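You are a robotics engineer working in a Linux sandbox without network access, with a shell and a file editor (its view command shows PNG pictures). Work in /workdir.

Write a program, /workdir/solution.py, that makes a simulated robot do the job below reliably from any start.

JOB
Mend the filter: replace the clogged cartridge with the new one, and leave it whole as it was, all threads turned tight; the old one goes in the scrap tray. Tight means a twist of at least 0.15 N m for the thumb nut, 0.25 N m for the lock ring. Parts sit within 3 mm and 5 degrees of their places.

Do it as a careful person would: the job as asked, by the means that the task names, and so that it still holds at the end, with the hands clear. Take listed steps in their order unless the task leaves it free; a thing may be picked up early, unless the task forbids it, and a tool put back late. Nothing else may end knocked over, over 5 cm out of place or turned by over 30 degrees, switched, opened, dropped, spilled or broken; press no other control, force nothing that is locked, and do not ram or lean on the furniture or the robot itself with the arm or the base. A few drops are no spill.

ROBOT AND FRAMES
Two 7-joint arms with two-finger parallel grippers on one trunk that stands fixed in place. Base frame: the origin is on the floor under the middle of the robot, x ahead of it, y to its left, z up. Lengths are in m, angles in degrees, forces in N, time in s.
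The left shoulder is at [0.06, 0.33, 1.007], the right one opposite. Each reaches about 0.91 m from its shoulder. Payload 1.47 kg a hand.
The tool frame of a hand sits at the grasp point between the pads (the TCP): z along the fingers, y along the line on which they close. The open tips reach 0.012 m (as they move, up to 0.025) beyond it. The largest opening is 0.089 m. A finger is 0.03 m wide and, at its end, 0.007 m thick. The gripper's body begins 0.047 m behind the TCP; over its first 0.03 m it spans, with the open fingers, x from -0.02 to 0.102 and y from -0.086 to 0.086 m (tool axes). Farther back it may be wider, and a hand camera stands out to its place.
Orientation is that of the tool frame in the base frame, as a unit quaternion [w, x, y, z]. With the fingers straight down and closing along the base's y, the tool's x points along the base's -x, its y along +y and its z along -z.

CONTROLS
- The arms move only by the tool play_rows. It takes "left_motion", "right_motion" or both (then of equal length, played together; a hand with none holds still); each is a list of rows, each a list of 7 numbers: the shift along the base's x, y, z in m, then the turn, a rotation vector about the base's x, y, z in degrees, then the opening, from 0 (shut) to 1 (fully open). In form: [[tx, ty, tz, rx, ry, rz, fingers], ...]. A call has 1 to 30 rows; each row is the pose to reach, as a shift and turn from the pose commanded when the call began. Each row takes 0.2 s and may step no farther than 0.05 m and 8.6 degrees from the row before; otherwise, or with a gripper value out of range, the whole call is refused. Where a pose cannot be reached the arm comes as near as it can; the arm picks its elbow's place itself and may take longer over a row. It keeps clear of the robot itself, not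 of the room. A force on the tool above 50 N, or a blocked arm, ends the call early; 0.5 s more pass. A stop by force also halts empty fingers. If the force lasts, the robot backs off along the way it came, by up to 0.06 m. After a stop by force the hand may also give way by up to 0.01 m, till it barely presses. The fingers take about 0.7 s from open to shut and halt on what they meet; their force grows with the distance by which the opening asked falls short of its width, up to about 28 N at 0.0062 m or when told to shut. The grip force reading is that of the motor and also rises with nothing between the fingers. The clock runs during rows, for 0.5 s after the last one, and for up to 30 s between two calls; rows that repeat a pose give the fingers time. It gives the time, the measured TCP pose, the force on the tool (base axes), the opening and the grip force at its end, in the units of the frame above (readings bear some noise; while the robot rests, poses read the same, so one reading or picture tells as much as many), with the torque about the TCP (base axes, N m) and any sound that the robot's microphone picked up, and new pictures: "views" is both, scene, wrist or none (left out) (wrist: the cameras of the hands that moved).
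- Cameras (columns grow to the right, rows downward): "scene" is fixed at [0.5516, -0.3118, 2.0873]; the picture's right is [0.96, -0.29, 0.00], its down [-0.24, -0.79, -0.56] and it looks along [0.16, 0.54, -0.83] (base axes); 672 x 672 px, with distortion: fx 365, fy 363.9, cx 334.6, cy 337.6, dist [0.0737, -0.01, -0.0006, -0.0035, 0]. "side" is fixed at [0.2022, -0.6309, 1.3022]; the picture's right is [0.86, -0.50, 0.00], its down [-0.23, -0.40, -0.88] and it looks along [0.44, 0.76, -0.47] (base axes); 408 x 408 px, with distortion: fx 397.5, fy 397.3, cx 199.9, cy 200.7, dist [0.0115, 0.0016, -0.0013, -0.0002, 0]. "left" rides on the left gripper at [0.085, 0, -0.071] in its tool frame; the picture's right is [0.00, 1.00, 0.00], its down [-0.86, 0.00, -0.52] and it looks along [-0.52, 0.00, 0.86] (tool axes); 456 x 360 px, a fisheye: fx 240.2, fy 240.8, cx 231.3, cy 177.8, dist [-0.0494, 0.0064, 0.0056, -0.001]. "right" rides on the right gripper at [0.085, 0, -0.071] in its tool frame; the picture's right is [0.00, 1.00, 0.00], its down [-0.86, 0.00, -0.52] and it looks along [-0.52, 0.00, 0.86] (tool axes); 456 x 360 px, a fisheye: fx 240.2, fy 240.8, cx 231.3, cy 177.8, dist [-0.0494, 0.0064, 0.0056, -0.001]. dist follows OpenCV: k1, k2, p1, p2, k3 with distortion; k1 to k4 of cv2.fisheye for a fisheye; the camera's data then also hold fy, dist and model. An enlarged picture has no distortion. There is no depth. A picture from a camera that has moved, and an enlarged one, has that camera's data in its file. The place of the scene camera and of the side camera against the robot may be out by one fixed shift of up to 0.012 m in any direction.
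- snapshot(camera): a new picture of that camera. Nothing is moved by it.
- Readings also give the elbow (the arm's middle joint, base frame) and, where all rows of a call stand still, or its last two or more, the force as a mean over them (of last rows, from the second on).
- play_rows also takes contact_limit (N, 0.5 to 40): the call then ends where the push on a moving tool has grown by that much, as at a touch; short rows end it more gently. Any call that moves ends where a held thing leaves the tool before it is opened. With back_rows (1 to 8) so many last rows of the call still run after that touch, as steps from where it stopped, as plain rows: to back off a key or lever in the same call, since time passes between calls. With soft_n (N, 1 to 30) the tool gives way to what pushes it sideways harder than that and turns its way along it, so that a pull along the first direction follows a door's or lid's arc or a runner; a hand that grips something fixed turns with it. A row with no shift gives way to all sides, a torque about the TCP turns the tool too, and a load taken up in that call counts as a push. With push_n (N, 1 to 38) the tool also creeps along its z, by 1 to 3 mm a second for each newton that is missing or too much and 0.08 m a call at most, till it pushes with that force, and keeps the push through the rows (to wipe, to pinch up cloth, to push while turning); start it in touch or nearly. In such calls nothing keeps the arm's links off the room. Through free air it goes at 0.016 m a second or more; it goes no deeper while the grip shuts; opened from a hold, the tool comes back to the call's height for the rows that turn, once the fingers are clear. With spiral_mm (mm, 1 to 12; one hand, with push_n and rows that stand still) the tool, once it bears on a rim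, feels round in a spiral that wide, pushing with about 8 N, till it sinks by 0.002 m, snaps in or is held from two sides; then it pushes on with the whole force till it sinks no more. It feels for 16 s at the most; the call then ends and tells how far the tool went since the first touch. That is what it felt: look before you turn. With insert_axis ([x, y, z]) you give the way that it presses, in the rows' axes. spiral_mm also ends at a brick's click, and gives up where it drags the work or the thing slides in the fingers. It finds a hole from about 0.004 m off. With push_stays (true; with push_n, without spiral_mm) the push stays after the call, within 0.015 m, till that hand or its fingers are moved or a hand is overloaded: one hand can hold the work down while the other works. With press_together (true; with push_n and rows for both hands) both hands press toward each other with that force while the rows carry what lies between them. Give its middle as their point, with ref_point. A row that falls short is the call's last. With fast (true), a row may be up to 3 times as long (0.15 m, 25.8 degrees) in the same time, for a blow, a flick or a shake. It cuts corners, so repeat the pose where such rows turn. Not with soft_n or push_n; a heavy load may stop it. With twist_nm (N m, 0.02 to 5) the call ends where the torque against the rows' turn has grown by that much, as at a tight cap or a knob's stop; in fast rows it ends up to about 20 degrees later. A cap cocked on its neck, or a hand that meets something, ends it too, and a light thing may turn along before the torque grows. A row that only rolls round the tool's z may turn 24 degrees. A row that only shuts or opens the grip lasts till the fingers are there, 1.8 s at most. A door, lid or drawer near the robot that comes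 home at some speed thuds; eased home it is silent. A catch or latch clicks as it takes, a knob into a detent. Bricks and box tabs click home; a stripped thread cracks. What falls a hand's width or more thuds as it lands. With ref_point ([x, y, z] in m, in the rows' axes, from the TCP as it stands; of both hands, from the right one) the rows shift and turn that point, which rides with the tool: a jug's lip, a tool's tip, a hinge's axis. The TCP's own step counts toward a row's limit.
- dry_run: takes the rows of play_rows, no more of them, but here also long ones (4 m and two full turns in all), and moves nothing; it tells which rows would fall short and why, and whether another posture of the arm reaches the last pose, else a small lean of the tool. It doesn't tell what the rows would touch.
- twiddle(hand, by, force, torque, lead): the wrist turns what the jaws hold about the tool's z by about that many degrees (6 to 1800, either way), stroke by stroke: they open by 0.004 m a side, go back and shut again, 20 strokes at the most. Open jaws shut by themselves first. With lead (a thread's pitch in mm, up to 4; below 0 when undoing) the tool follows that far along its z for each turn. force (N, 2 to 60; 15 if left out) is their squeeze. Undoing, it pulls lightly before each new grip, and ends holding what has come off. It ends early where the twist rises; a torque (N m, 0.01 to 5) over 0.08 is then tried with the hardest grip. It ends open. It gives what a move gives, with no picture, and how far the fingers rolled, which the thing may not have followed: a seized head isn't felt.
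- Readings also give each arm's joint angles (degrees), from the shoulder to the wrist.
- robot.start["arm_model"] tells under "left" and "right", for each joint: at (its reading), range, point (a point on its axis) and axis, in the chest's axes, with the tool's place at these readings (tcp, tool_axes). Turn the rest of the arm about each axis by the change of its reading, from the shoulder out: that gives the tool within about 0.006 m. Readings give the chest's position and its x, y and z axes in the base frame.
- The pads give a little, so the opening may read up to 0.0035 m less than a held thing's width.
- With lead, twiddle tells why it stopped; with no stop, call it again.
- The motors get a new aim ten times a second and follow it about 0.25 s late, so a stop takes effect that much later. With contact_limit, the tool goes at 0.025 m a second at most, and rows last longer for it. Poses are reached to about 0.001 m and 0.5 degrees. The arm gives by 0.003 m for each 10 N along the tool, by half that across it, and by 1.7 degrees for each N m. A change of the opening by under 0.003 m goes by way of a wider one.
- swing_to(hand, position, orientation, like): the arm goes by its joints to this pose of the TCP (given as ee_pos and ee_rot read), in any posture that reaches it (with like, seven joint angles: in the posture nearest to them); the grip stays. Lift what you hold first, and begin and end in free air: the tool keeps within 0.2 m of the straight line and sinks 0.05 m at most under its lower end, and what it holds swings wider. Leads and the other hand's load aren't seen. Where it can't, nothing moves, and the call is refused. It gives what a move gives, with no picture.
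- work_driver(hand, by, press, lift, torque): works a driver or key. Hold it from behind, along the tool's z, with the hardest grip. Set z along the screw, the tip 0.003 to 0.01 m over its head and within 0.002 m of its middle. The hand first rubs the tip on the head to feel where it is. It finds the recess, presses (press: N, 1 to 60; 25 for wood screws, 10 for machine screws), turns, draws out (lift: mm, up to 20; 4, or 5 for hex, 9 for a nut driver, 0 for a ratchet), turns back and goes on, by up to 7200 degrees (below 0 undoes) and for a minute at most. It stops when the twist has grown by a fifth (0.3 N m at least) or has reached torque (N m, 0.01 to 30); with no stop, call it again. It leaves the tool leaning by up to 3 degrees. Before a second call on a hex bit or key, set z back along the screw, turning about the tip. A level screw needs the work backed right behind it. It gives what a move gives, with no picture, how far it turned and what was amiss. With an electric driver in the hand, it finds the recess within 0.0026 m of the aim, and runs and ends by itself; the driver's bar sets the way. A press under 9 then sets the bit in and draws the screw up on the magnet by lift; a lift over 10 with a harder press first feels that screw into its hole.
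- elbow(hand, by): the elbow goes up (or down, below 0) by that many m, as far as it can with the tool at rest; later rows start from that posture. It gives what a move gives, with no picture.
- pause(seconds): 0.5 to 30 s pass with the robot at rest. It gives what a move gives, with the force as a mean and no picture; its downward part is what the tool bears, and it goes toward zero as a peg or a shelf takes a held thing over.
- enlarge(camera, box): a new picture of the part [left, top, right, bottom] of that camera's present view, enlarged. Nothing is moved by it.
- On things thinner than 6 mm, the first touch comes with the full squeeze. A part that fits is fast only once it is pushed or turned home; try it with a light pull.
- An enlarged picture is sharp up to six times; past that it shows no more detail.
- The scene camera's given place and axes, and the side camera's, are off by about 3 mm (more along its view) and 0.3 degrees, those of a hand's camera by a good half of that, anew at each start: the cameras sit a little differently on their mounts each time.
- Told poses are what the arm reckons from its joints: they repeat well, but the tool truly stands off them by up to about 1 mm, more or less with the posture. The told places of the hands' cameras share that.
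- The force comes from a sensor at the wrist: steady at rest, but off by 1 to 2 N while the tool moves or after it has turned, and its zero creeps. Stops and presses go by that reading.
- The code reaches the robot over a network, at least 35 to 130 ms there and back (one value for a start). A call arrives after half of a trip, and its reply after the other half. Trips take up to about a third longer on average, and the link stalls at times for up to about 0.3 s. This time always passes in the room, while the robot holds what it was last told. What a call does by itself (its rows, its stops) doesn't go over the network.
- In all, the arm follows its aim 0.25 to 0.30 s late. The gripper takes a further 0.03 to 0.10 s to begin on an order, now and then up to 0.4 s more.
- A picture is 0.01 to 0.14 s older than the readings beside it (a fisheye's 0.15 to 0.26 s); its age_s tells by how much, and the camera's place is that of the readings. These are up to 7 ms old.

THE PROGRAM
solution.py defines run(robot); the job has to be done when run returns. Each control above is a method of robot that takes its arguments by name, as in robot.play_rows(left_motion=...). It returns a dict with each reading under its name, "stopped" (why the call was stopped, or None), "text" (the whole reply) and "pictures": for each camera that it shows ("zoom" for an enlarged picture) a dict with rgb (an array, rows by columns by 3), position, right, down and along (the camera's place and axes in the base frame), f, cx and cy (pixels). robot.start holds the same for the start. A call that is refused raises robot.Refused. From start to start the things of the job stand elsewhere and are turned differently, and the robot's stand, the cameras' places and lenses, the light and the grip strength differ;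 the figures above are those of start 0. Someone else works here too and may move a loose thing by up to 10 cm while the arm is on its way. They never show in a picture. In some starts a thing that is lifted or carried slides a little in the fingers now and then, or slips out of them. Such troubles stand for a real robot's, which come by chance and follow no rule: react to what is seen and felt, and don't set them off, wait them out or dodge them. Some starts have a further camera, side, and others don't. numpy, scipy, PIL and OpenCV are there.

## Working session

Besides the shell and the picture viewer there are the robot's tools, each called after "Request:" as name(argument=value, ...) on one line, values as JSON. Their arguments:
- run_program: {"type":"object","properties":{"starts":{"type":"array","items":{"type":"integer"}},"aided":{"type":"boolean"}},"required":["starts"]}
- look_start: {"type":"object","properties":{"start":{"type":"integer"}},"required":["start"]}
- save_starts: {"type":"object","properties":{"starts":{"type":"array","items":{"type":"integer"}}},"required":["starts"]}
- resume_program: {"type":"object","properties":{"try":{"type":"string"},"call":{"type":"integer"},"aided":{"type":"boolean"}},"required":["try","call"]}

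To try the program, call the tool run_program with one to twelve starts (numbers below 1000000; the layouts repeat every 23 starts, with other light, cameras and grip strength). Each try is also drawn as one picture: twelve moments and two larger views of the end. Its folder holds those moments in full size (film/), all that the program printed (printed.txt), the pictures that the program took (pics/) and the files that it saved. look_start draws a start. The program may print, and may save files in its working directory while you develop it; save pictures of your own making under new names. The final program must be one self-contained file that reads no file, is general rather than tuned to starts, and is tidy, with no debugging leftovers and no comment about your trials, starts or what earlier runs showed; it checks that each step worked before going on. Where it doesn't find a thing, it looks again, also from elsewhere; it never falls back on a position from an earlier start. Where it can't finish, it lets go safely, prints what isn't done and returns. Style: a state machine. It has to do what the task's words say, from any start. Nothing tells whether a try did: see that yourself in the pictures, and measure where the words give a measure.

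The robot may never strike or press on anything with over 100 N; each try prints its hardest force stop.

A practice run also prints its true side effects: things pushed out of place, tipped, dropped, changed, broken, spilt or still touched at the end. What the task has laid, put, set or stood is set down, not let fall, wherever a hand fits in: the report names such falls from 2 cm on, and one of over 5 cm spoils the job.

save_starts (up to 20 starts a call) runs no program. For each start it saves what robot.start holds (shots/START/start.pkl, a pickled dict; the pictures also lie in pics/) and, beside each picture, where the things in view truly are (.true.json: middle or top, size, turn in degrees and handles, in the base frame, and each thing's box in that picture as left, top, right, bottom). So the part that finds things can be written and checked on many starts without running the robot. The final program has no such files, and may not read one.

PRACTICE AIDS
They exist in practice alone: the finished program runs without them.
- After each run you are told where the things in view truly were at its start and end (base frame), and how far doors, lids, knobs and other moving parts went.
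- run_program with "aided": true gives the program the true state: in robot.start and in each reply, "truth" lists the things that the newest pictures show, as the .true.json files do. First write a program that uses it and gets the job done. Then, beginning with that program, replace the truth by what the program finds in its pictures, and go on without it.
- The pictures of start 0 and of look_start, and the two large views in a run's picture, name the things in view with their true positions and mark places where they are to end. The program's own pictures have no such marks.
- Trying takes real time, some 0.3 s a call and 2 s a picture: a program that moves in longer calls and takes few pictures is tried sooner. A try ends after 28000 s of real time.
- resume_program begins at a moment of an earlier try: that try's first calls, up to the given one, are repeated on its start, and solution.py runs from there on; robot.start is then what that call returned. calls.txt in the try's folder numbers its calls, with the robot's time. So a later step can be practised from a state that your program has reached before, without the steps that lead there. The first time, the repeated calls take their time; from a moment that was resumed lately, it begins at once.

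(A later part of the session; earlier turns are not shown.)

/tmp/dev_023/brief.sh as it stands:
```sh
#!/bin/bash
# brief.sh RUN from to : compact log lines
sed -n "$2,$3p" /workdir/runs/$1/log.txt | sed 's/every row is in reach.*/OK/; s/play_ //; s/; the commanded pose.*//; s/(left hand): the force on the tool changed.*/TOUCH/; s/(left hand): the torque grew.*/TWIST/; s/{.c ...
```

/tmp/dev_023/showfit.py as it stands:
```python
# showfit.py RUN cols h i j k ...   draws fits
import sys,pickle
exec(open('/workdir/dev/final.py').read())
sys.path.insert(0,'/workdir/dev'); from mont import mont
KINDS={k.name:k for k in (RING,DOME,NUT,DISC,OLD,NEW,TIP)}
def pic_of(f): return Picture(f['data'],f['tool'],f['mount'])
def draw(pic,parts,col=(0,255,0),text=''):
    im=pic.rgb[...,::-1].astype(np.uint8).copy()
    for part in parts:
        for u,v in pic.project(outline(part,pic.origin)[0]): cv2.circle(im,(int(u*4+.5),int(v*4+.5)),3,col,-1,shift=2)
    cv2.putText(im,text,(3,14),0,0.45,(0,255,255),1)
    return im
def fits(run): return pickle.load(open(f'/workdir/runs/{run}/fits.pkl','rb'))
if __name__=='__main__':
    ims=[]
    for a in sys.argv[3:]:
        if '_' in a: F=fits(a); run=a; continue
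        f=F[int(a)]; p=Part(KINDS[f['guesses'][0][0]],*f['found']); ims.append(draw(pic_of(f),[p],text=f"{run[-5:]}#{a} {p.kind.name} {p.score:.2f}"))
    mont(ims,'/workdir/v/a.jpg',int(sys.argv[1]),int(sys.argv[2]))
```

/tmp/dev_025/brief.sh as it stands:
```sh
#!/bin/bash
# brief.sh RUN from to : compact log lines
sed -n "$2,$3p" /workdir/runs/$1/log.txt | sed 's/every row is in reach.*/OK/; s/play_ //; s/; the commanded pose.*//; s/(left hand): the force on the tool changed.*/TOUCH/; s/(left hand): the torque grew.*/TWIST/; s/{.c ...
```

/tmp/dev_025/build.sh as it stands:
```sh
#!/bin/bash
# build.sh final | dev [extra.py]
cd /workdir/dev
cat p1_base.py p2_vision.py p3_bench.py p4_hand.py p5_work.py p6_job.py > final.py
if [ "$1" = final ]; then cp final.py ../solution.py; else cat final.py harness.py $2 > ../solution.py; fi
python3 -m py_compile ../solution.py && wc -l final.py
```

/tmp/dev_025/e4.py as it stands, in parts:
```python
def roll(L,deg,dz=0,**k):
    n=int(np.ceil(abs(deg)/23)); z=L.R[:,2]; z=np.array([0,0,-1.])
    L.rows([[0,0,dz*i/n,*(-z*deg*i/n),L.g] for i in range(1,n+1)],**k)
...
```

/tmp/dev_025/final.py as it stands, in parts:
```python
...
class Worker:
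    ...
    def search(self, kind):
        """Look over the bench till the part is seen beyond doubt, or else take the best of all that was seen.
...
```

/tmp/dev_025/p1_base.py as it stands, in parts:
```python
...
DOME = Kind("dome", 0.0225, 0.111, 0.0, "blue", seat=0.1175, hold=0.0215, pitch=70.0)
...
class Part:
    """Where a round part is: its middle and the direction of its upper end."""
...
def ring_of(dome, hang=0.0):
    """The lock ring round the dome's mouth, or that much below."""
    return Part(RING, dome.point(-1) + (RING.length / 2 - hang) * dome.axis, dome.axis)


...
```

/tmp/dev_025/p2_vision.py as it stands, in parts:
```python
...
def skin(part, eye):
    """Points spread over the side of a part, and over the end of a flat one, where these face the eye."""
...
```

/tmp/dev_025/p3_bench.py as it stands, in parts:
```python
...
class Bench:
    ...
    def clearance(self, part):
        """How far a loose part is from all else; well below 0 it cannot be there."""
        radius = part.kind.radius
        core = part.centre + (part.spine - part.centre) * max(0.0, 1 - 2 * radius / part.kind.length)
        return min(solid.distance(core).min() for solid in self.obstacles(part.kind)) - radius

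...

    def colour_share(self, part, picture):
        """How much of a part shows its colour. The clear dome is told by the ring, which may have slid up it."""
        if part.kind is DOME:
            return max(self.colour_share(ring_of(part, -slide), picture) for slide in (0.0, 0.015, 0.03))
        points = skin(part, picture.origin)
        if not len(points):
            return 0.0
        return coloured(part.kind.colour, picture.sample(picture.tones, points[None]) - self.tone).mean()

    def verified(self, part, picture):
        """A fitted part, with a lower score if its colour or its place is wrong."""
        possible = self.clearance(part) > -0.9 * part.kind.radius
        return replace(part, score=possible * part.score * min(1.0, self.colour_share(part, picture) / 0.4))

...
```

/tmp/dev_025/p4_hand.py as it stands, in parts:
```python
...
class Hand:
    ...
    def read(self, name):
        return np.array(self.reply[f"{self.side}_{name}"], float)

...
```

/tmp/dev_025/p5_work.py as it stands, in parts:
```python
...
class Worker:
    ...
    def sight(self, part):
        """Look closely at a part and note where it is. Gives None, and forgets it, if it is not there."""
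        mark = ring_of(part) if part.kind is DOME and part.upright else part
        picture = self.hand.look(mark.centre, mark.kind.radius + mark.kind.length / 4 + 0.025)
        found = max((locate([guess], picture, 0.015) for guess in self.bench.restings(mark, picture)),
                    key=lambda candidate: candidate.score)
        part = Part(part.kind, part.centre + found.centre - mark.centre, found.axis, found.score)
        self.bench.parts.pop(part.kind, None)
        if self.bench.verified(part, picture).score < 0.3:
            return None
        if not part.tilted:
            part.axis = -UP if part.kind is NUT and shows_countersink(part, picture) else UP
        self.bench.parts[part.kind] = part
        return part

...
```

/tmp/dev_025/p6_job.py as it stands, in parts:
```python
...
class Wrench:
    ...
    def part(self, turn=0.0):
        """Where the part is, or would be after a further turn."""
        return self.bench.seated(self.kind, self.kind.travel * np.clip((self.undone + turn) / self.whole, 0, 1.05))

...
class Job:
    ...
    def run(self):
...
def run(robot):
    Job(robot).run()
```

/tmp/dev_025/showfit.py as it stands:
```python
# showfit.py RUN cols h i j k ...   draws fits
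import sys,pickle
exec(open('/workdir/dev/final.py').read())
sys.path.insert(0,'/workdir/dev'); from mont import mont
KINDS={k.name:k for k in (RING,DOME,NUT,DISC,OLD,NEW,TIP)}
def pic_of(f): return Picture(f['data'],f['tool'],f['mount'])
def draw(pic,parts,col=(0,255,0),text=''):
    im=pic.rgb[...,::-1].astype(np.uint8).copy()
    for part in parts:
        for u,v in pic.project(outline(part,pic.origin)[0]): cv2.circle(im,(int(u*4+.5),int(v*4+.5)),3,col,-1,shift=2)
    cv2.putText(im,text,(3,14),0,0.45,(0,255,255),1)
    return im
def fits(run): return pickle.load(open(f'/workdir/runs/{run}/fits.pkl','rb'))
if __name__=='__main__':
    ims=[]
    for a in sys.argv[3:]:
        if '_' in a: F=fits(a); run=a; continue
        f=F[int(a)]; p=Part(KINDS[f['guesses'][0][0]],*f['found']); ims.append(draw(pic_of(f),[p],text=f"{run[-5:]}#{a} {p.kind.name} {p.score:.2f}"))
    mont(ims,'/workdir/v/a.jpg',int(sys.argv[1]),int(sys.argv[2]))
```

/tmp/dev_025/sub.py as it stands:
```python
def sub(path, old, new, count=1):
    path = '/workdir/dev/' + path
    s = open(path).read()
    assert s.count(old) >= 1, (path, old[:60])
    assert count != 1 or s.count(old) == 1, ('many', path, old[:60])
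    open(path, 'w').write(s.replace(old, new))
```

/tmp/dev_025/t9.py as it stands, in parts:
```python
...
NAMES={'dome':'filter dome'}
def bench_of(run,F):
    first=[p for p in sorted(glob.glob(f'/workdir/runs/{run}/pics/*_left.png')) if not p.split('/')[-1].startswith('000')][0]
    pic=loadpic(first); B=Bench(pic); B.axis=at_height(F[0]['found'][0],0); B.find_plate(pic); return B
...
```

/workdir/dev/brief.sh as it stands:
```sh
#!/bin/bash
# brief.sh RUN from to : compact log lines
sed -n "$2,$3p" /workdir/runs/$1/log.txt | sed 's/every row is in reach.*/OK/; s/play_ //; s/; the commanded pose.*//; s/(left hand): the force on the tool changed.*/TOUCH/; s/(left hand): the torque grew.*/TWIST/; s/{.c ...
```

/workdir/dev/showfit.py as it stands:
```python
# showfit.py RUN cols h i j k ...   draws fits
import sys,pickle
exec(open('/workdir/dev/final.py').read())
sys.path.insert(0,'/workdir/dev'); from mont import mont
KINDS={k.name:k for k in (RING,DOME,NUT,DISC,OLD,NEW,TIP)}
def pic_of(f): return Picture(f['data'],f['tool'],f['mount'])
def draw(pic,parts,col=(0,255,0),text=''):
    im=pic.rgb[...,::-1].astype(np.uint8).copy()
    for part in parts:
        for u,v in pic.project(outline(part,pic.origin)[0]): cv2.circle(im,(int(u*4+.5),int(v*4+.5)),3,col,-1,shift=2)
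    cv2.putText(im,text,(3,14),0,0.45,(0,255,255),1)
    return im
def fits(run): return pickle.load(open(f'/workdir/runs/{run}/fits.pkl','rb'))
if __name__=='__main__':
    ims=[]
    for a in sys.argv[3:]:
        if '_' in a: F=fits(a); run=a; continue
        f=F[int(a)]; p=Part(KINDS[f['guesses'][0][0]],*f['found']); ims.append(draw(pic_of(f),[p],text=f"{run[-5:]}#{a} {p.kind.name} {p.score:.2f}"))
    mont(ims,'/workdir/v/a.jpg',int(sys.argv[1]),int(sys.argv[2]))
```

```bash
cd /workdir; ls runs/025_start96/pics | grep png | sed -n 20,40p | tr '\n' ' '; sed -n 150,168p runs/025_start96/calls.txt; cat dev/mont.py; grep -n "SCRAP\|scrap_old" runs/024_start88/log.txt | head; n=$(grep -n "===== scrap_old" runs/024_start88/log.txt | head -1 | cut -d: -f1); W=170 dev/brief.sh 024_start88 $n $((n+45))
```

```text
188_left.png 195_zoom.png 199_left.png 200_zoom.png 206_zoom.png 210_right.png 211_zoom.png 215_zoom.png 220_right.png 221_zoom.png 222_zoom.png 223_zoom.png 224_zoom.png 225_zoom.png 226_zoom.png 228_right.png 229_zoom.png 234_zoom.png 238_right.png 239_zoom.png 240_zoom.png 150 295.8 s enlarge
151 300.3 s play_rows
152 301.5 s play_rows
153 303.1 s play_rows
154 305.3 s play_rows
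155 309.9 s play_rows
156 309.9 s snapshot
157 310.1 s dry_run
158 315.3 s play_rows
159 318.9 s play_rows
160 319.9 s play_rows
161 321.3 s play_rows
162 321.6 s enlarge
163 325.1 s play_rows
164 326.7 s swing_to
165 327.9 s play_rows
166 327.9 s snapshot
167 328.8 s enlarge
168 333.1 s swing_to
import sys,cv2,numpy as np
def mont(fs,out,cols,h=400,label=True):
    ims=[]
    for f in fs:
        im=cv2.imread(f) if isinstance(f,str) else f
        im=cv2.resize(im,(int(im.shape[1]*h/im.shape[0]),h),interpolation=cv2.INTER_AREA if im.shape[0]>h else cv2.INTER_CUBIC)
        if label and isinstance(f,str): cv2.putText(im,f.split('/')[-1][:-4],(4,16),0,0.5,(0,255,255),1)
        ims.append(im)
    rows=[np.hstack(ims[i:i+cols]) for i in range(0,len(ims),cols)]
    W=max(r.shape[1] for r in rows)
    cv2.imwrite(out,np.vstack([np.pad(r,((0,0),(0,W-r.shape[1]),(0,0))) for r in rows]))
if __name__=='__main__':
    mont(sys.argv[3:],'/workdir/v/a.jpg',int(sys.argv[1]),int(sys.argv[2]))
283:===== scrap_old t 501.8 call 230
284:231 play_ set_opening<take_from_filter<pick<scrap_old t=503.3 p=[0.5799, 0.02, 0.8309] h=-30.6 a=90.0 F=[0.0, 0.3, 0.3] Tz=0.0 w=0.054 q=[44, 35, -17, 92, 12, 54, -7]
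285:232 play_ move<take_from_filter<pick<scrap_old t=506.6 p=[0.6118, 0.1595, 0.9628] h=-17.1 a=50.0 F=[-0.6, -0.5, -0.2] Tz=0.06 w=0.054 q=[41, 3, -23, 133, 6, 4, -5]
291:236 play_ feel<lift<dropping<scrap_old t=513.8 p=[0.6112, 0.1593, 0.888] h=-17.0 a=50.1 F=[-0.2, 0.2, -0.6] Tz=-0.01 w=0.034 q=[19, 13, 3, 135, 25, -8, -22]
292:237 play_ move<lift<dropping<scrap_old t=516.0 p=[0.6111, 0.1592, 0.9961] h=-17.1 a=50.2 F=[-0.4, 0.1, -0.7] Tz=-0.01 w=0.034 q=[43, -1, -26, 131, -2, 10, 1]
293:238 play_ move<scrap<scrap_old t=519.8 p=[0.5626, 0.0037, 0.9961] h=-32.9 a=50.2 F=[0.0, 0.5, -0.2] Tz=-0.04 w=0.034 q=[49, 4, -16, 126, 3, 10, -2]
294:239 snaps snapshot<scrap<scrap_old {'camera': 'left'}
295:240 dry_r reaches<choose<scrap<scrap_old every row is in reach
296:241 play_ move<set_down<scrap<scrap_old t=525.2 p=[0.6686, -0.0759, 0.8478] h=-3.6 a=49.9 F=[-0.4, 0.1, -0.4] Tz=0.0 w=0.034 q=[61, 46, -31, 92, -14, 14, 54]
297:242 play_ feel<set_down<scrap<scrap_old t=528.8 p=[0.6683, -0.0754, 0.8099] h=-3.6 a=49.9 F=[0.1, 0.1, 0.4] Tz=-0.02 w=0.034 q=[61, 51, -31, 92, -14, 11, 56] stopped in row 15 (left hand): the force on the tool changed by as much as was asked; the commanded pose now lies on the row's line, as far along as the tool got
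===== scrap_old t 501.8 call 230
231 set_opening<take_from_filter<pick<scrap_old t=503.3 p=[0.5799,0.02,0.8309] h=-30.6 a=90.0 F=[0.0,0.3,0.3] Tz=0.0 w=0.054
232 move<take_from_filter<pick<scrap_old t=506.6 p=[0.6118,0.1595,0.9628] h=-17.1 a=50.0 F=[-0.6,-0.5,-0.2] Tz=0.06 w=0.054
233 enlar look<find_axis<take_from_filter<pick 
      FIT#32 rod's tip c=[0.6217 0.1559 0.9101] tilt=0 hd=0 score=0.93 moved=0.4 true=[0.621,0.157,0.829] tilt 0 err=[ 0.7 -1.1 81.1] 0.2s
      FIT#33 rod's tip c=[0.6217 0.1559 0.9101] tilt=0 hd=0 score=0.93 moved=0.0 true=[0.621,0.157,0.829] tilt 0 err=[ 0.7 -1.1 81.1] 0.1s
234 feel<take<take_from_filter<pick t=511.2 p=[0.611,0.1594,0.8731] h=-17.1 a=50.0 F=[0.2,-0.1,0.0] Tz=0.0 w=0.054
235 set_opening<shut_on<take<take_from_filter t=512.2 p=[0.611,0.1594,0.8732] h=-17.1 a=50.0 F=[0.5,-0.2,-0.1] Tz=0.01 w=0.034
236 feel<lift<dropping<scrap_old t=513.8 p=[0.6112,0.1593,0.888] h=-17.0 a=50.1 F=[-0.2,0.2,-0.6] Tz=-0.01 w=0.034
237 move<lift<dropping<scrap_old t=516.0 p=[0.6111,0.1592,0.9961] h=-17.1 a=50.2 F=[-0.4,0.1,-0.7] Tz=-0.01 w=0.034
238 move<scrap<scrap_old t=519.8 p=[0.5626,0.0037,0.9961] h=-32.9 a=50.2 F=[0.0,0.5,-0.2] Tz=-0.04 w=0.034
239 snaps snapshot<scrap<scrap_old 
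240 dry_r reaches<choose<scrap<scrap_old OK
241 move<set_down<scrap<scrap_old t=525.2 p=[0.6686,-0.0759,0.8478] h=-3.6 a=49.9 F=[-0.4,0.1,-0.4] Tz=0.0 w=0.034
242 feel<set_down<scrap<scrap_old t=528.8 p=[0.6683,-0.0754,0.8099] h=-3.6 a=49.9 F=[0.1,0.1,0.4] Tz=-0.02 w=0.034 stopped in row 15 TOUCH
243 set_opening<release<set_down<scrap t=529.7 p=[0.6683,-0.0754,0.8097] h=-3.3 a=49.9 F=[-0.1,0.1,0.1] Tz=-0.02 w=0.052
244 move<set_down<scrap<scrap_old t=531.1 p=[0.6679,-0.0759,0.865] h=-3.3 a=49.9 F=[0.3,-0.2,0.1] Tz=0.02 w=0.052
245 enlar look<sight<set_down<scrap 
      FIT#34 clogged cartridge c=[ 0.6795 -0.0761  0.7891] tilt=0 hd=0 score=0.61 moved=0.3 true=[0.679,-0.076,0.789] tilt 0 err=[ 0.5 -0.1  0.1] 0.1s
===== scrap_old t 531.1 call 245
246 move<withdraw<go_aloft<overview t=534.2 p=[0.4762,0.0528,1.03] h=-3.2 a=49.9 F=[0.5,0.2,0.1] Tz=-0.03 w=0.052
247 swing swing<go_aloft<overview<candidates t=536.0 p=[0.53,0.18,1.1199] h=-0.1 a=59.9 F=[0.7,0.6,0.0] Tz=-0.05 w=0.052
248 set_opening<overview<candidates<search t=537.2 p=[0.5301,0.18,1.1199] h=-0.1 a=59.9 F=[0.6,0.3,0.1] Tz=-0.03 w=0.0888
249 snaps snapshot<overview<candidates<search 
250 enlar look<candidates<search<whereabouts 
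      FIT#35 clogged cartridge c=[ 0.6797 -0.0772  0.7891] tilt=0 hd=0 score=0.63 moved=2.6 true=[0.679,-0.076,0.789] tilt 0 err=[ 0.7 -1.2  0.1] 1.3s
      FIT#36 clogged cartridge c=[ 0.6988 -0.0748  0.7699] tilt=93 hd=169 score=0.32 moved=22.4 true=[0.679,-0.076,0.789] tilt 0 err=[ 19.8   1.2 -19.1] 4.3s
251 swing swing<go_aloft<hand_over<scrap_old t=543.1 p=[0.3,0.4206,1.1498] h=-0.0 a=59.7 F=[0.1,0.2,0.1] Tz=-0.01 w=0.0888
252 dry_r reaches<choose<take_from_bench<pick OK
253 set_opening<take_from_bench<pick<scrap_old t=544.4 p=[0.3004,-0.4201,1.1501] h=-0.1 a=59.9 F=[1.0,0.6,0.1] Tz=-0.06 w=0.054
254 move<take_from_bench<pick<scrap_old t=549.5 p=[0.669,-0.0759,0.8652] h=-8.0 a=49.9 F=[0.8,0.7,0.3] Tz=-0.09 w=0.054
255 enlar look<sight<take_from_bench<pick 
      FIT#37 clogged cartridge c=[ 0.6815 -0.076   0.7891] tilt=0 hd=0 score=0.57 moved=2.2 true=[0.679,-0.076,0.789] tilt 0 err=[ 2.5 -0.   0.1] 0.2s
256 move<withdraw<go_aloft<overview t=552.3 p=[0.5216,-0.137,1.0294] h=-7.8 a=49.8 F=[0.8,0.5,0.1] Tz=-0.08 w=0.054
257 swing swing<go_aloft<overview<candidates t=554.4 p=[0.5302,-0.1801,1.1202] h=0.2 a=60.0 F=[0.8,0.9,-0.3] Tz=-0.08 w=0.054
258 set_opening<overview<candidates<search t=555.6 p=[0.53,-0.18,1.1204] h=0.2 a=60.0 F=[1.1,0.9,-0.1] Tz=-0.08 w=0.0888
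259 snaps snapshot<overview<candidates<search 
260 enlar look<candidates<search<whereabouts 
      FIT#38 clogged cartridge c=[ 0.6817 -0.0764  0.7891] tilt=0 hd=0 score=0.64 moved=4.4 true=[0.679,-0.076,0.789] tilt 0 err=[ 2.7 -0.4  0.1] 0.4s
      FIT#39 clogged cartridge c=[ 0.705  -0.0975  0.7707] tilt=89 hd=90 score=0.37 moved=36.1 true=[0.679,-0.076,0.789] tilt 0 err=[ 26.  -21.5 -18.3] 7.7s
261 dry_r reaches<choose<take_from_bench<pick OK
262 set_opening<take_from_bench<pick<scrap_old t=561.2 p=[0.53,-0.1801,1.1204] h=0.2 a=60.0 F=[1.2,0.8,-0.2] Tz=-0.08 w=0.054
263 move<take_from_bench<pick<scrap_old t=564.6 p=[0.6708,-0.0751,0.865] h=-7.8 a=50.1 F=[0.8,0.6,-0.2] Tz=-0.09 w=0.054
264 enlar look<sight<take_from_bench<pick 
      FIT#40 clogged cartridge c=[ 0.6808 -0.0763  0.7891] tilt=0 hd=0 score=0.54 moved=0.8 true=[0.679,-0.076,0.789] tilt 0 err=[ 1.8 -0.3  0.1] 0.3s
265 move<withdraw<go_aloft<overview t=567.5 p=[0.5209,-0.1372,1.0297] h=-7.8 a=49.9 F=[1.0,0.3,-0.6] Tz=-0.06 w=0.054
```

```bash
cd /workdir/dev; cat > t24.py <<'EOF'
# colour share and clearance of true parts in close looks (sight)
import sys,glob,re; sys.path.insert(0,'/workdir/dev')
from t9 import *
def one(run):
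    F=fits(run); B=bench_of(run,F); out=[]
    L=open(f'/workdir/runs/{run}/log.txt').read().split('\n'); ids=[]; on=False
    for l in L:
        if 'FIT#' in l:
            if on: ids.append(int(re.search(r'FIT#(\d+)',l).group(1)))
        else: on='look<sight' in l
    for i in ids[:60]:
        f=F[i]; kind=KINDS[f['guesses'][0][0]]; t=f['truth'].get(NAMES.get(kind.name,kind.name))
        p=Part(kind,*f['found']); 
        if not t: continue
        true=np.linalg.norm(p.centre-t['centre'])<0.005
        out.append((kind.name,true,round(p.score,2),round(B.colour_share(p,pic_of(f)),2),round(B.clearance(p)*1000),run[-2:],i,int(p.lying)))
    return out
if __name__=='__main__':
    R=sum(Pool(2).map(one,[x.split('/')[-1] for a in sys.argv[1:] for x in sorted(glob.glob('/workdir/runs/'+a))]),[])
    for true in (True,False):
        for k in KINDS:
            L=sorted([r for r in R if r[0]==k and r[1]==true],key=lambda r:r[2]*min(1,r[3]/.4),reverse=not true)
            if L: print(true,k,len(L),' '.join(f"{r[2]}x{r[3]}{'L'*r[7]}/c{r[4]}[{r[5]}#{r[6]}]" for r in L[:14]))
EOF
python3 t24.py '021_*' '022_*' '023_*' '024_*'
```

```text
multiprocessing.pool.RemoteTraceback: 
"""
Traceback (most recent call last):
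  File "/workdir/dev/t24.py", line 5, in one
    F=fits(run); B=bench_of(run,F); out=[]
  File "/workdir/dev/showfit.py", line 13, in fits
    def fits(run): return pickle.load(open(f'/workdir/runs/{run}/fits.pkl','rb'))
                                      ~~~~^^^^^^^^^^^^^^^^^^^^^^^^^^^^^^^^^^^^^^
FileNotFoundError: [Errno 2] No such file or directory: '/workdir/runs/021_start69/fits.pkl'
"""

The above exception was the direct cause of the following exception:

Traceback (most recent call last):
  File "/workdir/dev/t24.py", line 19, in <module>
    R=sum(Pool(2).map(one,[x.split('/')[-1] for a in sys.argv[1:] for x in sorted(glob.glob('/workdir/runs/'+a))]),[])
          ~~~~~~~~~~~^^^^^^^^^^^^^^^^^^^^^^^^^^^^^^^^^^^^^^^^^^^^^^^^^^^^^^^^^^^^^^^^^^^^^^^^^^^^^^^^^^^^^^^^^^^^^
FileNotFoundError: [Errno 2] No such file or directory: '/workdir/runs/021_start69/fits.pkl'
```

```bash
cd /workdir/dev; ls ../runs/*/fits.pkl | cut -d/ -f3 | cut -c1-3 | uniq -c; python3 t24.py '019_*' '023_*' '024_*'
```

```text
      3 013
      5 015
     12 016
      1 017
     12 018
     12 019
     12 023
      8 024
True lock ring 65 0.39x0.38/c74[80#78] 0.48x0.38/c76[63#21] 0.5x0.64/c79[80#12] 0.51x0.5/c71[70#92] 0.52x0.61/c76[60#53] 0.52x0.59/c75[60#54] 0.52x0.57/c75[60#59] 0.52x0.66/c86[73#12] 0.52x0.56/c169[84#13] 0.53x0.61/c79[62#11] 0.54x0.57/c75[60#58] 0.54x0.62/c86[61#69] 0.54x0.5/c81[66#11] 0.54x0.57/c79[76#12]
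True dome 1 0.47x0.85L/c99[63#20]
True thumb nut 165 0.6x0.45/c31[60#41] 0.66x0.87/c98[66#70] 0.66x1.0L/c157[80#17] 0.67x0.83/c98[66#13] 0.68x0.85/c98[66#75] 0.69x0.85/c98[66#74] 0.69x0.95/c94[74#84] 0.7x0.89/c37[61#42] 0.7x0.73/c191[77#47] 0.7x0.9/c78[83#17] 0.7x1.0/c2[85#23] 0.71x0.9/c81[61#46] 0.71x0.83/c84[68#33] 0.71x0.62/c85[70#59]
True end disc 121 0.35x0.59L/c-3[69#220] 0.39x0.88L/c-1[69#164] 0.4x0.88L/c-1[69#133] 0.42x0.45L/c-1[69#221] 0.54x1.0/c34[66#30] 0.57x1.0/c36[63#25] 0.57x1.0/c87[80#21] 0.58x0.94/c36[88#26] 0.6x0.53/c93[70#37] 0.6x0.98/c41[88#30] 0.61x1.0/c77[62#99] 0.61x0.57/c86[70#25] 0.61x1.0/c79[78#18] 0.62x1.0/c87[62#79]
True clogged cartridge 45 0.65x0.0/c31[60#23] 0.66x0.0/c31[61#20] 0.63x0.0/c32[63#27] 0.62x0.0/c32[64#19] 0.6x0.0/c29[65#19] 0.67x0.0/c32[66#33] 0.64x0.0/c30[68#19] 0.56x0.0/c29[70#27] 0.64x0.0/c33[71#19] 0.6x0.0/c19[72#42] 0.63x0.0/c31[73#25] 0.61x0.0/c31[74#25] 0.56x0.0/c31[75#22] 0.54x0.0/c32[76#22]
True new cartridge 53 0.79x0.0/c74[69#99] 0.8x0.0/c156[73#31] 0.7x0.0/c85[74#55] 0.66x0.0/c72[82#27] 0.62x1.0L/c101[73#30] 0.62x1.0L/c30[74#53] 0.64x1.0/c87[70#28] 0.64x1.0/c86[74#35] 0.64x1.0/c49[76#24] 0.65x1.0/c130[60#25] 0.65x1.0/c160[63#28] 0.65x1.0/c90[65#20] 0.66x1.0/c95[62#70] 0.67x1.0/c75[74#26]
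False dome 2 0.54x0.68L/c301[80#77] 0.43x0.78L/c97[63#19]
False thumb nut 11 0.61x0.83/c176[74#17] 0.57x0.93L/c150[80#16] 0.54x1.0/c9[70#52] 0.51x1.0/c7[91#19] 0.51x1.0/c8[91#55] 0.49x1.0/c8[91#24] 0.49x1.0/c8[91#38] 0.42x1.0/c-3[61#14] 0.41x1.0/c7[91#72] 0.35x0.0/c80[60#38] 0.25x0.0/c82[60#39]
False end disc 160 0.64x1.0/c13[87#206] 0.61x1.0/c11[87#28] 0.58x1.0/c37[66#29] 0.57x0.98/c19[90#182] 0.55x1.0/c19[90#79] 0.55x1.0/c20[90#567] 0.53x1.0/c-2[88#393] 0.53x1.0/c-2[88#611] 0.52x1.0/c-2[88#401] 0.51x1.0/c-2[88#466] 0.5x0.8L/c45[75#46] 0.49x0.58/c15[87#89] 0.48x0.88/c14[90#26] 0.52x0.36/c19[90#352]
False clogged cartridge 20 0.51x1.0/c72[60#72] 0.5x1.0/c71[60#73] 0.43x1.0L/c59[72#41] 0.34x0.6L/c83[69#66] 0.34x0.62L/c82[69#67] 0.33x0.6L/c90[69#69] 0.32x0.5L/c98[69#70] 0.32x0.4L/c105[69#71] 0.3x0.88L/c229[78#45] 0.29x0.5L/c91[69#68] 0.28x0.72L/c7[69#41] 0.27x0.72L/c206[78#97] 0.26x0.86L/c17[78#70] 0.26x0.81L/c19[78#71]
False new cartridge 33 0.57x1.0/c51[76#23] 0.53x1.0/c131[60#24] 0.5x0.77L/c-15[63#753] 0.5x0.9/c159[81#36] 0.47x0.72L/c-13[63#751] 0.47x1.0/c50[76#31] 0.4x0.78L/c83[63#701] 0.39x0.8L/c83[63#179] 0.38x0.75L/c81[63#378] 0.35x0.75L/c-12[63#752] 0.33x0.81L/c-11[63#527] 0.32x0.72L/c-7[63#80] 0.32x0.78L/c81[63#627] 0.31x0.68L/c-11[63#79]
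```

```bash
cd /workdir; cat > /tmp/ed2.py <<'EOF'
from sub import sub
sub('p3_bench.py', '''    def colour_share(self, part, picture):
        """How much of a part shows its colour. The clear dome is told by the ring, which may have slid up it."""
        if part.kind is DOME:
            return max(self.colour_share(ring_of(part, -slide), picture) for slide in (0.0, 0.015, 0.03))
        points = skin(part, picture.origin)
        if not len(points):
            return 0.0
''', '''    def colour_share(self, part, picture, end_on=0.0):
        """How much of a part shows its colour; end_on is the answer for a cartridge that shows only its cap.

        The clear dome is told by the ring, which may have slid up it.
        """
        if part.kind is DOME:
            return max(self.colour_share(ring_of(part, -slide), picture) for slide in (0.0, 0.015, 0.03))
        points = skin(part, picture.origin)
        if not len(points):
            return end_on
''')
sub('p3_bench.py', '''    def verified(self, part, picture):
''', '''    def verified(self, part, picture, end_on=0.0):
''')
sub('p3_bench.py', '''self.colour_share(part, picture) / 0.4))''', '''self.colour_share(part, picture, end_on) / 0.4))''')
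sub('p5_work.py', '''self.bench.verified(part, picture).score < 0.3''', '''self.bench.verified(part, picture, end_on=1.0).score < 0.3''')
EOF
PYTHONPATH=dev python3 /tmp/ed2.py && dev/build.sh final; cd dev; sed -i 's/B.colour_share(p,pic_of(f))/B.colour_share(p,pic_of(f),1.0)/' t24.py; python3 t24.py '016_*' '018_*' '019_*' '023_*' '024_*' | grep True; tail -75 ../runs/025_start93/calls.txt | tr '\n' ';'
```

```text
1800 final.py
True lock ring 85 0.39x0.38/c74[80#78] 0.48x0.33/c76[51#77] 0.5x0.33/c79[18#19] 0.43x0.67/c126[55#13] 0.48x0.38/c82[53#16] 0.48x0.38/c76[63#21] 0.46x0.62/c130[55#12] 0.51x0.38/c72[57#20] 0.5x0.64/c79[80#12] 0.51x0.5/c71[70#92] 0.52x0.62/c74[47#11] 0.52x0.61/c76[60#53] 0.52x0.59/c75[60#54] 0.52x0.57/c75[60#59]
True dome 3 0.47x0.85L/c99[63#20] 0.54x0.6L/c24[51#76] 0.64x0.85L/c61[53#14]
True thumb nut 202 0.6x0.45/c31[60#41] 0.66x0.87/c98[66#70] 0.66x1.0L/c157[80#17] 0.67x0.83/c98[66#13] 0.68x0.85/c98[66#75] 0.69x0.85/c98[66#74] 0.69x0.95/c94[74#84] 0.7x0.89/c37[61#42] 0.7x0.73/c191[77#47] 0.7x0.9/c78[83#17] 0.7x1.0/c2[85#23] 0.71x0.83/c88[18#21] 0.71x0.9/c81[61#46] 0.71x0.83/c84[68#33]
True end disc 188 0.35x0.59L/c-3[69#220] 0.39x0.88L/c-1[69#164] 0.4x0.88L/c-1[69#133] 0.42x0.45L/c-1[69#221] 0.54x1.0/c34[66#30] 0.57x1.0/c36[63#25] 0.57x1.0/c87[80#21] 0.58x0.94/c36[88#26] 0.6x0.53/c93[70#37] 0.6x0.98/c41[88#30] 0.61x0.96/c34[15#42] 0.61x0.88/c70[49#16] 0.61x1.0/c77[62#99] 0.61x0.57/c86[70#25]
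True clogged cartridge 56 0.52x1.0/c30[88#236] 0.54x1.0/c32[55#19] 0.54x1.0/c32[76#22] 0.54x1.0/c31[88#40] 0.54x1.0/c30[88#187] 0.55x1.0/c30[81#35] 0.55x1.0/c30[88#138] 0.56x1.0/c29[70#27] 0.56x1.0/c31[75#22] 0.56x1.0/c32[77#28] 0.56x1.0/c30[88#89] 0.57x1.0/c30[88#37] 0.6x1.0/c31[18#25] 0.6x1.0/c29[65#19]
True new cartridge 65 0.6x1.0/c97[16#152] 0.62x1.0L/c101[73#30] 0.62x1.0L/c30[74#53] 0.63x1.0/c63[57#27] 0.64x1.0/c87[70#28] 0.64x1.0/c86[74#35] 0.64x1.0/c49[76#24] 0.65x1.0/c64[49#20] 0.65x1.0/c130[60#25] 0.65x1.0/c160[63#28] 0.65x1.0/c90[65#20] 0.66x1.0/c95[62#70] 0.66x1.0/c72[82#27] 0.67x1.0/c75[74#26]
678 1393.2 s play_rows;679 1396.4 s play_rows;680 1398.5 s play_rows;681 1401.7 s play_rows;682 1403.4 s play_rows;683 1406.6 s play_rows;684 1408.5 s play_rows;685 1411.7 s play_rows;686 1413.5 s play_rows;687 1416.7 s play_rows;688 1418.1 s play_rows;689 1421.3 s play_rows;690 1423.0 s play_rows;691 1426.3 s play_rows;692 1428.1 s play_rows;693 1431.3 s play_rows;694 1432.9 s play_rows;695 1436.1 s play_rows;696 1437.5 s play_rows;697 1440.7 s play_rows;698 1442.5 s play_rows;699 1445.7 s play_rows;700 1447.1 s play_rows;701 1450.3 s play_rows;702 1452.3 s play_rows;703 1457.1 s play_rows;704 1458.3 s play_rows;705 1459.5 s play_rows;706 1460.7 s play_rows;707 1461.9 s play_rows;708 1462.9 s play_rows;709 1464.3 s play_rows;710 1465.2 s play_rows;711 1466.0 s play_rows;712 1466.8 s play_rows;713 1467.7 s play_rows;714 1468.5 s play_rows;715 1469.3 s play_rows;716 1470.2 s play_rows;717 1471.0 s play_rows;718 1471.8 s play_rows;719 1472.7 s play_rows;720 1473.8 s play_rows;721 1475.1 s play_rows;722 1476.3 s play_rows;723 1477.3 s play_rows;724 1478.6 s play_rows;725 1479.8 s play_rows;726 1480.8 s play_rows;727 1482.1 s play_rows;728 1483.3 s play_rows;729 1484.4 s play_rows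;730 1485.6 s play_rows;731 1486.8 s play_rows;732 1488.0 s play_rows;733 1489.2 s play_rows;734 1490.5 s play_rows;735 1491.5 s play_rows;736 1492.7 s play_rows;737 1494.0 s play_rows;738 1495.0 s play_rows;739 1496.2 s play_rows;740 1497.5 s play_rows;741 1498.5 s play_rows;742 1499.7 s play_rows;743 1501.0 s play_rows;744 1502.0 s play_rows;745 1503.2 s play_rows;746 1504.5 s play_rows;747 1505.5 s play_rows;748 1506.7 s play_rows;749 1507.9 s play_rows;750 1508.9 s play_rows;751 1510.2 s play_rows;752 1511.4 s play_rows;
```

View /workdir/runs/025_start93/film.png

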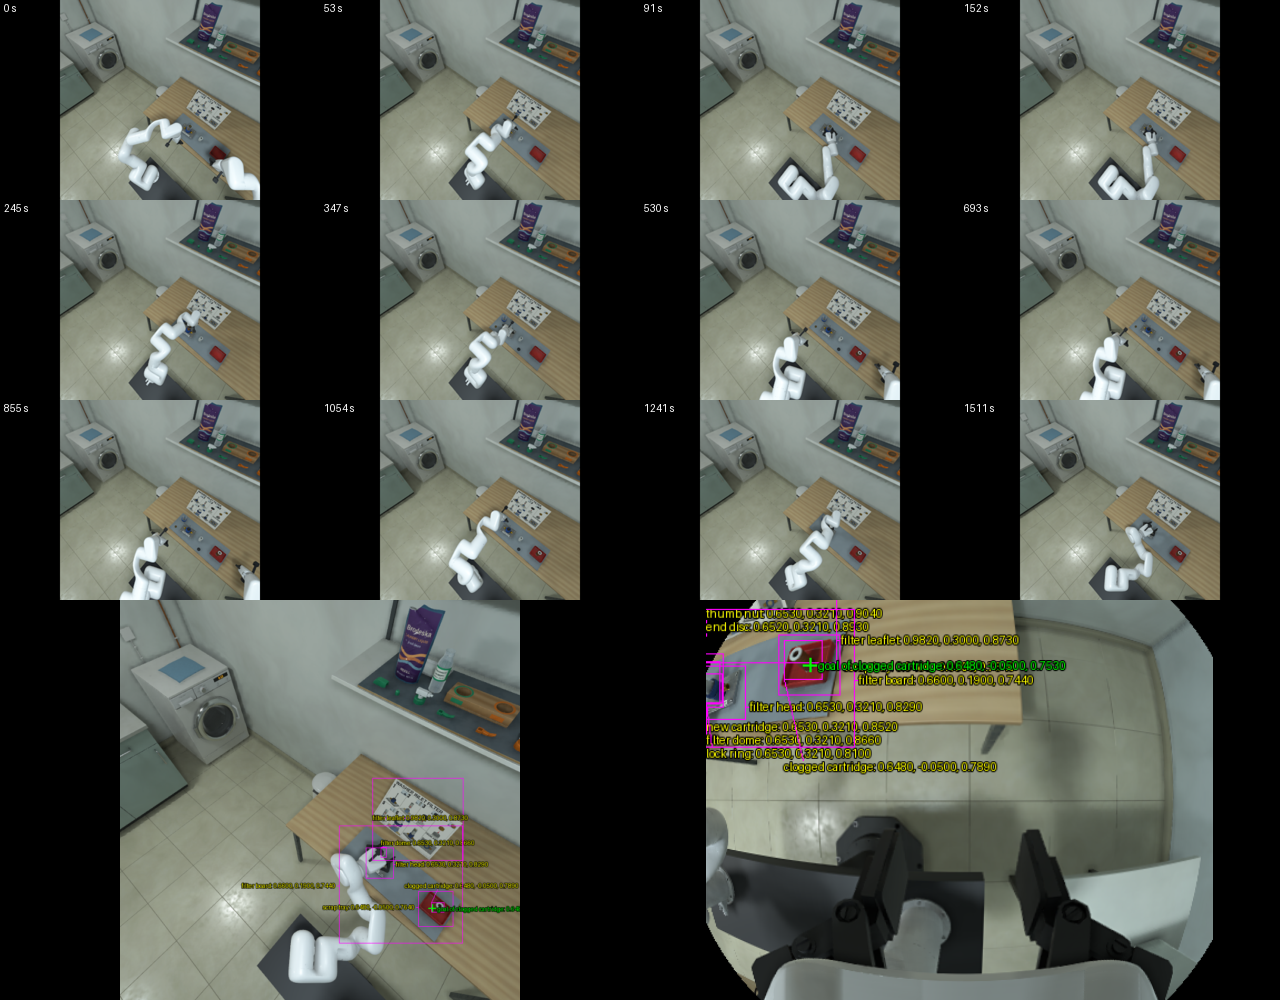

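```bash
cd /workdir; cp solution.py /tmp/sol_keep.py; cat > solution.py <<'EOF'
import numpy as np
def run(robot):
    r = robot.start
    print(r["text"][:900])
    print([ (round(a), b) for a, b in zip(robot.start["left_joint angles"], robot.start.get("arm_model", {}).get("left", {}).get("range", [0]*7))])
    def show(tag, r):
        print(tag, r["left_ee_pos"], r["left_joint angles"], r["left_contact_force"], r["left_gripper_width"], r["stopped"], [l for l in r["text"].split("\n") if not l.startswith(("left_", "right_", "t:", "chest"))])
    w = r["left_gripper_width"] / 0.089
    rows = [[0, 0, 0.025 * i, 0, 0, 0, w] for i in range(1, 6)]
    print(robot.dry_run(left_motion=rows)["text"])
    show("up", robot.play_rows(left_motion=rows))
EOF
```

```text
(no output)
```

Request:
resume_program(try="025_start93", call=720)

```text
start 93: the program ran to its end; ended at 1475 s after 2 calls; force stops 0; side effects: none; picture: runs/026_start93/film.png
truly, at the start (base frame, m): filter head middle [0.651, 0.323, 0.829], turned -87.0 degrees; new cartridge middle [0.655, 0.164, 0.785], turned -111.0 degrees; end disc middle [0.651, 0.323, 0.893], turned -87.0 degrees; filter dome middle [0.651, 0.323, 0.866], turned -87.0 degrees; thumb nut middle [0.651, 0.323, 0.904], turned -87.0 degrees; lock ring middle [0.651, 0.323, 0.81], turned -87.0 degrees; clogged cartridge middle [0.651, 0.323, 0.852], turned -87.0 degrees; filter scrap top [0.647, -0.049, 0.753], turned -93.0 degrees
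truly, at the end (base frame, m): filter head middle [0.653, 0.321, 0.829], turned -87.0 degrees; new cartridge middle [0.653, 0.321, 0.852], turned -99.0 degrees; end disc middle [0.652, 0.321, 0.893], turned -89.0 degrees; filter dome middle [0.653, 0.321, 0.866], turned -88.0 degrees; thumb nut middle [0.653, 0.321, 0.904], turned 56.0 degrees; lock ring middle [0.653, 0.321, 0.81], turned -43.0 degrees; clogged cartridge middle [0.648, -0.05, 0.789], turned -90.0 degrees; filter scrap top [0.648, -0.05, 0.753], turned -93.0 degrees; filter board middle [0.66, 0.19, 0.744], turned -93.0 degrees; filter leaflet middle [0.982, 0.3, 0.873], turned -94.0 degrees; scrap tray middle [0.648, -0.05, 0.764], turned -93.0 degrees
t: 1473.8
left_ee_pos: [0.6529, 0.3074, 0.9792]
left_ee_rot: [0.095, 0.751, -0.113, 0.643]
left_contact_force: [0.6, -0.4, -0.4]
left_wrist_torque: [-0.01, -0.02, 0.04]
left_gripper_width: 0.0767
left_finger_force: 0.1
left_joint angles: [45.2, 117.0, -110.7, 126.7, 4.3, -94.7, 121.0]
left_elbow: [0.285, 0.173, 0.891]
right_ee_pos: [0.3007, -0.4189, 1.1505]
right_ee_rot: [0.0, 0.966, 0.0, 0.258]
right_contact_force: [-1.0, -0.4, -0.2]
right_wrist_torque: [0.07, -0.16, 0.15]
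right_gripper_width: 0.054
right_finger_force: 0.2
right_joint angles: [-25.1, -64.2, -4.1, 141.7, 10.0, 75.8, -27.9]
right_elbow: [-0.1601, -0.2309, 1.182]
left joints allow a turn about the tool's z of: [0.0, 0.0]
chest position: [-0.0, -0.0, 1.007]
chest axes: [[1.0, 0.0, 0.0], [0.0, 1.0, 0.0], [0.0, 0.0, 1.0]]
[(45, [-175.0, 175.0]), (117, [-116.0, 118.0]), (-111, [-175.0, 175.0]), (127, [-3.0, 181.0]), (4, [-175.0, 175.0]), (-95, [-95.0, 178.0]), (121, [-175.0, 175.0])]
left hand would fall short: row 1, 2, 3, 4, 5 (row 1: joint 2, 6 at its end (1 is at the shoulder); short by 0.026 m and 0.0 degrees; another posture of the arm reaches the last pose)
up [0.6529, 0.3074, 0.9791] [45.2, 117.0, -110.6, 126.7, 4.3, -94.7, 121.0] [0.5, -0.4, -0.4] 0.0767 None ['left hand out of reach, approached as far as the arm can: row 1 (row 1: joint 2, 6 at its end (1 is at the shoulder); short by 0.026 m and 0.0 degrees)', "left joints allow a turn about the tool's z of: [290.0, -50.0]"]
```

```bash
cd /workdir; cat > solution.py <<'EOF'
import numpy as np
from scipy.spatial.transform import Rotation
def run(robot):
    r = robot.start
    def show(tag, r):
        print(tag, r["t"], r["left_ee_pos"], np.round(r["left_joint angles"]).tolist(), r["left_elbow"], r["stopped"], [l[:200] for l in r["text"].split("\n") if not l.startswith(("left_", "right_", "t:", "chest", "left joints"))])
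    w = r["left_gripper_width"] / 0.089
    R = Rotation.from_quat(np.roll(r["left_ee_rot"], -1)).as_matrix()
    z = R[:, 2] * [1, 1, 0]; y = R[:, 1]
    def dry(tag, shift, turn=(0, 0, 0)):
        rows = [[*(np.array(shift) * i / 4), *(np.array(turn) * i / 4), w] for i in range(1, 5)]
        print(tag, robot.dry_run(left_motion=[[float(v) for v in x] for x in rows])["text"][:170])
    def all_():
        dry("up", [0, 0, 0.05]); dry("back", -0.1 * z); dry("back+up", -0.1 * z + [0, 0, 0.04])
        for s in (1, -1):
            dry(f"pitch{s}", [0, 0, 0.04], s * 30 * y); dry(f"yaw{s}", [0, 0, 0.04], [0, 0, s * 25])
    print(y); all_()
    show("elbow", robot.elbow(hand="left", by=0.1)); all_()
EOF
```

```text
(no output)
```

Request:
resume_program(try="025_start93", call=720)

```text
start 93: the program ran to its end; ended at 1476 s after 15 calls; force stops 0; side effects: none; picture: runs/027_start93/film.png
truly, at the start (base frame, m): filter head middle [0.651, 0.323, 0.829], turned -87.0 degrees; new cartridge middle [0.655, 0.164, 0.785], turned -111.0 degrees; end disc middle [0.651, 0.323, 0.893], turned -87.0 degrees; filter dome middle [0.651, 0.323, 0.866], turned -87.0 degrees; thumb nut middle [0.651, 0.323, 0.904], turned -87.0 degrees; lock ring middle [0.651, 0.323, 0.81], turned -87.0 degrees; clogged cartridge middle [0.651, 0.323, 0.852], turned -87.0 degrees; filter scrap top [0.647, -0.049, 0.753], turned -93.0 degrees
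truly, at the end (base frame, m): filter head middle [0.653, 0.321, 0.829], turned -87.0 degrees; new cartridge middle [0.653, 0.321, 0.852], turned -99.0 degrees; end disc middle [0.652, 0.321, 0.893], turned -89.0 degrees; filter dome middle [0.653, 0.321, 0.866], turned -88.0 degrees; thumb nut middle [0.653, 0.321, 0.904], turned 56.0 degrees; lock ring middle [0.653, 0.321, 0.81], turned -43.0 degrees; clogged cartridge middle [0.648, -0.05, 0.789], turned -90.0 degrees; filter scrap top [0.648, -0.05, 0.753], turned -93.0 degrees; filter board middle [0.66, 0.19, 0.744], turned -93.0 degrees; filter leaflet middle [0.982, 0.3, 0.873], turned -94.0 degrees; scrap tray middle [0.648, -0.05, 0.764], turned -93.0 degrees
[-0.29211684 -0.95637902 -0.00262999]
up left hand would fall short: row 1, 2, 3, 4 (row 1: joint 2, 6 at its end (1 is at the shoulder); short by 0.014 m and 0.0 degrees; another posture of the arm reaches the 
back left hand would fall short: row 1, 2, 3, 4 (row 1: joint 2, 6 at its end (1 is at the shoulder); short by 0.026 m and 0.0 degrees; another posture of the arm reaches the 
back+up left hand would fall short: row 1, 2, 3, 4 (row 1: joint 2, 6 at its end (1 is at the shoulder); short by 0.028 m and 0.0 degrees; another posture of the arm reaches the 
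pitch1 every row is in reach
yaw1 every row is in reach
pitch-1 left hand would fall short: row 1, 2, 3, 4 (row 1: joint 2, 6 at its end (1 is at the shoulder); short by 0.011 m and 8.0 degrees; another posture of the arm reaches the 
yaw-1 left hand would fall short: row 1, 2, 3, 4 (row 1: joint 2, 6 at its end (1 is at the shoulder); short by 0.011 m and 6.0 degrees; another posture of the arm reaches the 
elbow 1475.3 [0.6529, 0.3074, 0.9791] [45.0, 117.0, -111.0, 127.0, 4.0, -95.0, 121.0] [0.285, 0.173, 0.891] None ['left hand out of reach, approached as far as the arm can: row 1']
up left hand would fall short: row 1, 2, 3, 4 (row 1: joint 2, 6 at its end (1 is at the shoulder); short by 0.014 m and 0.0 degrees; another posture of the arm reaches the 
back left hand would fall short: row 1, 2, 3, 4 (row 1: joint 2, 6 at its end (1 is at the shoulder); short by 0.026 m and 0.0 degrees; another posture of the arm reaches the 
back+up left hand would fall short: row 1, 2, 3, 4 (row 1: joint 2, 6 at its end (1 is at the shoulder); short by 0.028 m and 0.0 degrees; another posture of the arm reaches the 
pitch1 every row is in reach
yaw1 every row is in reach
pitch-1 left hand would fall short: row 1, 2, 3, 4 (row 1: joint 2, 6 at its end (1 is at the shoulder); short by 0.011 m and 8.0 degrees; another posture of the arm reaches the 
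yaw-1 left hand would fall short: row 1, 2, 3, 4 (row 1: joint 2, 6 at its end (1 is at the shoulder); short by 0.011 m and 6.0 degrees; another posture of the arm reaches the
```

```bash
cd /workdir; cat dev/turns.py | head -20; python3 dev/turns.py 023_start7{2,3,4,5,6,7,8,9} 023_start8{0,1,2,3} 2>&1 | cut -c1-220; sed -n 24,100p runs/025_start92/calls.txt | awk '{printf "%s:%s%s ", $1,$2,substr($4,1,2)}'
```

```text
import pickle,sys
for run in sys.argv[1:]:
    F=pickle.load(open(f'/workdir/runs/{run}/fits.pkl','rb')); last=None; out=[]
    for i,f in enumerate(F):
        t=f['truth'].get('filter head')
        if t:
            k=(t['centre'][0],t['centre'][1],t.get('yaw'),t.get('tilt'))
            if last is None or abs(k[0]-last[0])>.0015 or abs(k[1]-last[1])>.0015 or abs(k[2]-last[2])>1.5: out.append((f['n'],k)); last=k
    print(run,out)
023_start72 [(4, (0.723, 0.149, -51.0, 0)), (236, (0.726, 0.159, -3.0, 0))]
023_start73 [(4, (0.701, 0.115, -100.0, 0))]
023_start74 [(4, (0.702, 0.219, -87.0, 0)), (77, (0.704, 0.22, -87.0, 0))]
023_start75 [(4, (0.645, 0.184, -61.0, 0)), (433, (0.647, 0.184, -61.0, 0))]
023_start76 [(4, (0.682, 0.116, -113.0, 0)), (333, (0.684, 0.116, -113.0, 0))]
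023_start77 [(4, (0.667, 0.122, -88.0, 0)), (167, (0.669, 0.122, -88.0, 0))]
023_start78 [(4, (0.705, 0.248, -106.0, 0)), (75, (0.707, 0.249, -106.0, 0))]
023_start79 [(4, (0.724, 0.284, -114.0, 0)), (141, (0.726, 0.284, -114.0, 0))]
023_start80 [(4, (0.671, 0.224, -113.0, 0)), (147, (0.673, 0.225, -113.0, 0))]
023_start81 [(4, (0.65, 0.168, -126.0, 0))]
023_start82 [(4, (0.674, 0.117, -75.0, 0)), (557, (0.675, 0.119, -75.0, 0))]
023_start83 [(4, (0.667, 0.203, -82.0, 0))]
24:48.0pl 25:48.1en 26:51.7pl 27:51.8en 28:56.3pl 29:56.4en 30:59.0pl 31:60.5pl 32:63.7sw 33:66.8pl 34:69.5pl 35:69.6dr 36:69.7dr 37:72.0pl 38:73.8pl 39:77.1pl 40:78.2pl 41:81.5pl 42:83.1pl 43:86.6pl 44:88.1pl 45:91.8pl 46:94.7sw 47:95.7pl 48:97.2sw 49:98.6pl 50:101.8sw 51:104.8pl 52:107.5pl 53:107.6dr 54:108.0dr 55:110.2pl 56:112.1pl 57:115.3pl 58:116.4pl 59:119.7pl 60:121.5pl 61:125.0pl 62:126.0pl 63:129.5pl 64:132.3sw 65:133.4pl 66:134.8sw 67:136.3pl 68:139.4sw 69:142.5pl 70:145.2pl 71:145.4dr 72:145.5dr 73:147.8pl 74:149.4pl 75:152.7pl 76:153.8pl 77:157.0pl 78:158.9pl 79:162.3pl 80:163.8pl 81:167.2pl 82:170.7sw 83:171.7pl 84:173.2sw 85:174.7pl 86:177.6sw 87:180.7pl 88:183.3pl 89:183.4dr 90:183.6dr 91:185.8pl 92:187.7pl 93:191.0pl 94:192.4pl 95:195.7pl 96:197.6pl 97:201.0pl 98:202.1pl 99:205.6pl 100:208.8sw 
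```

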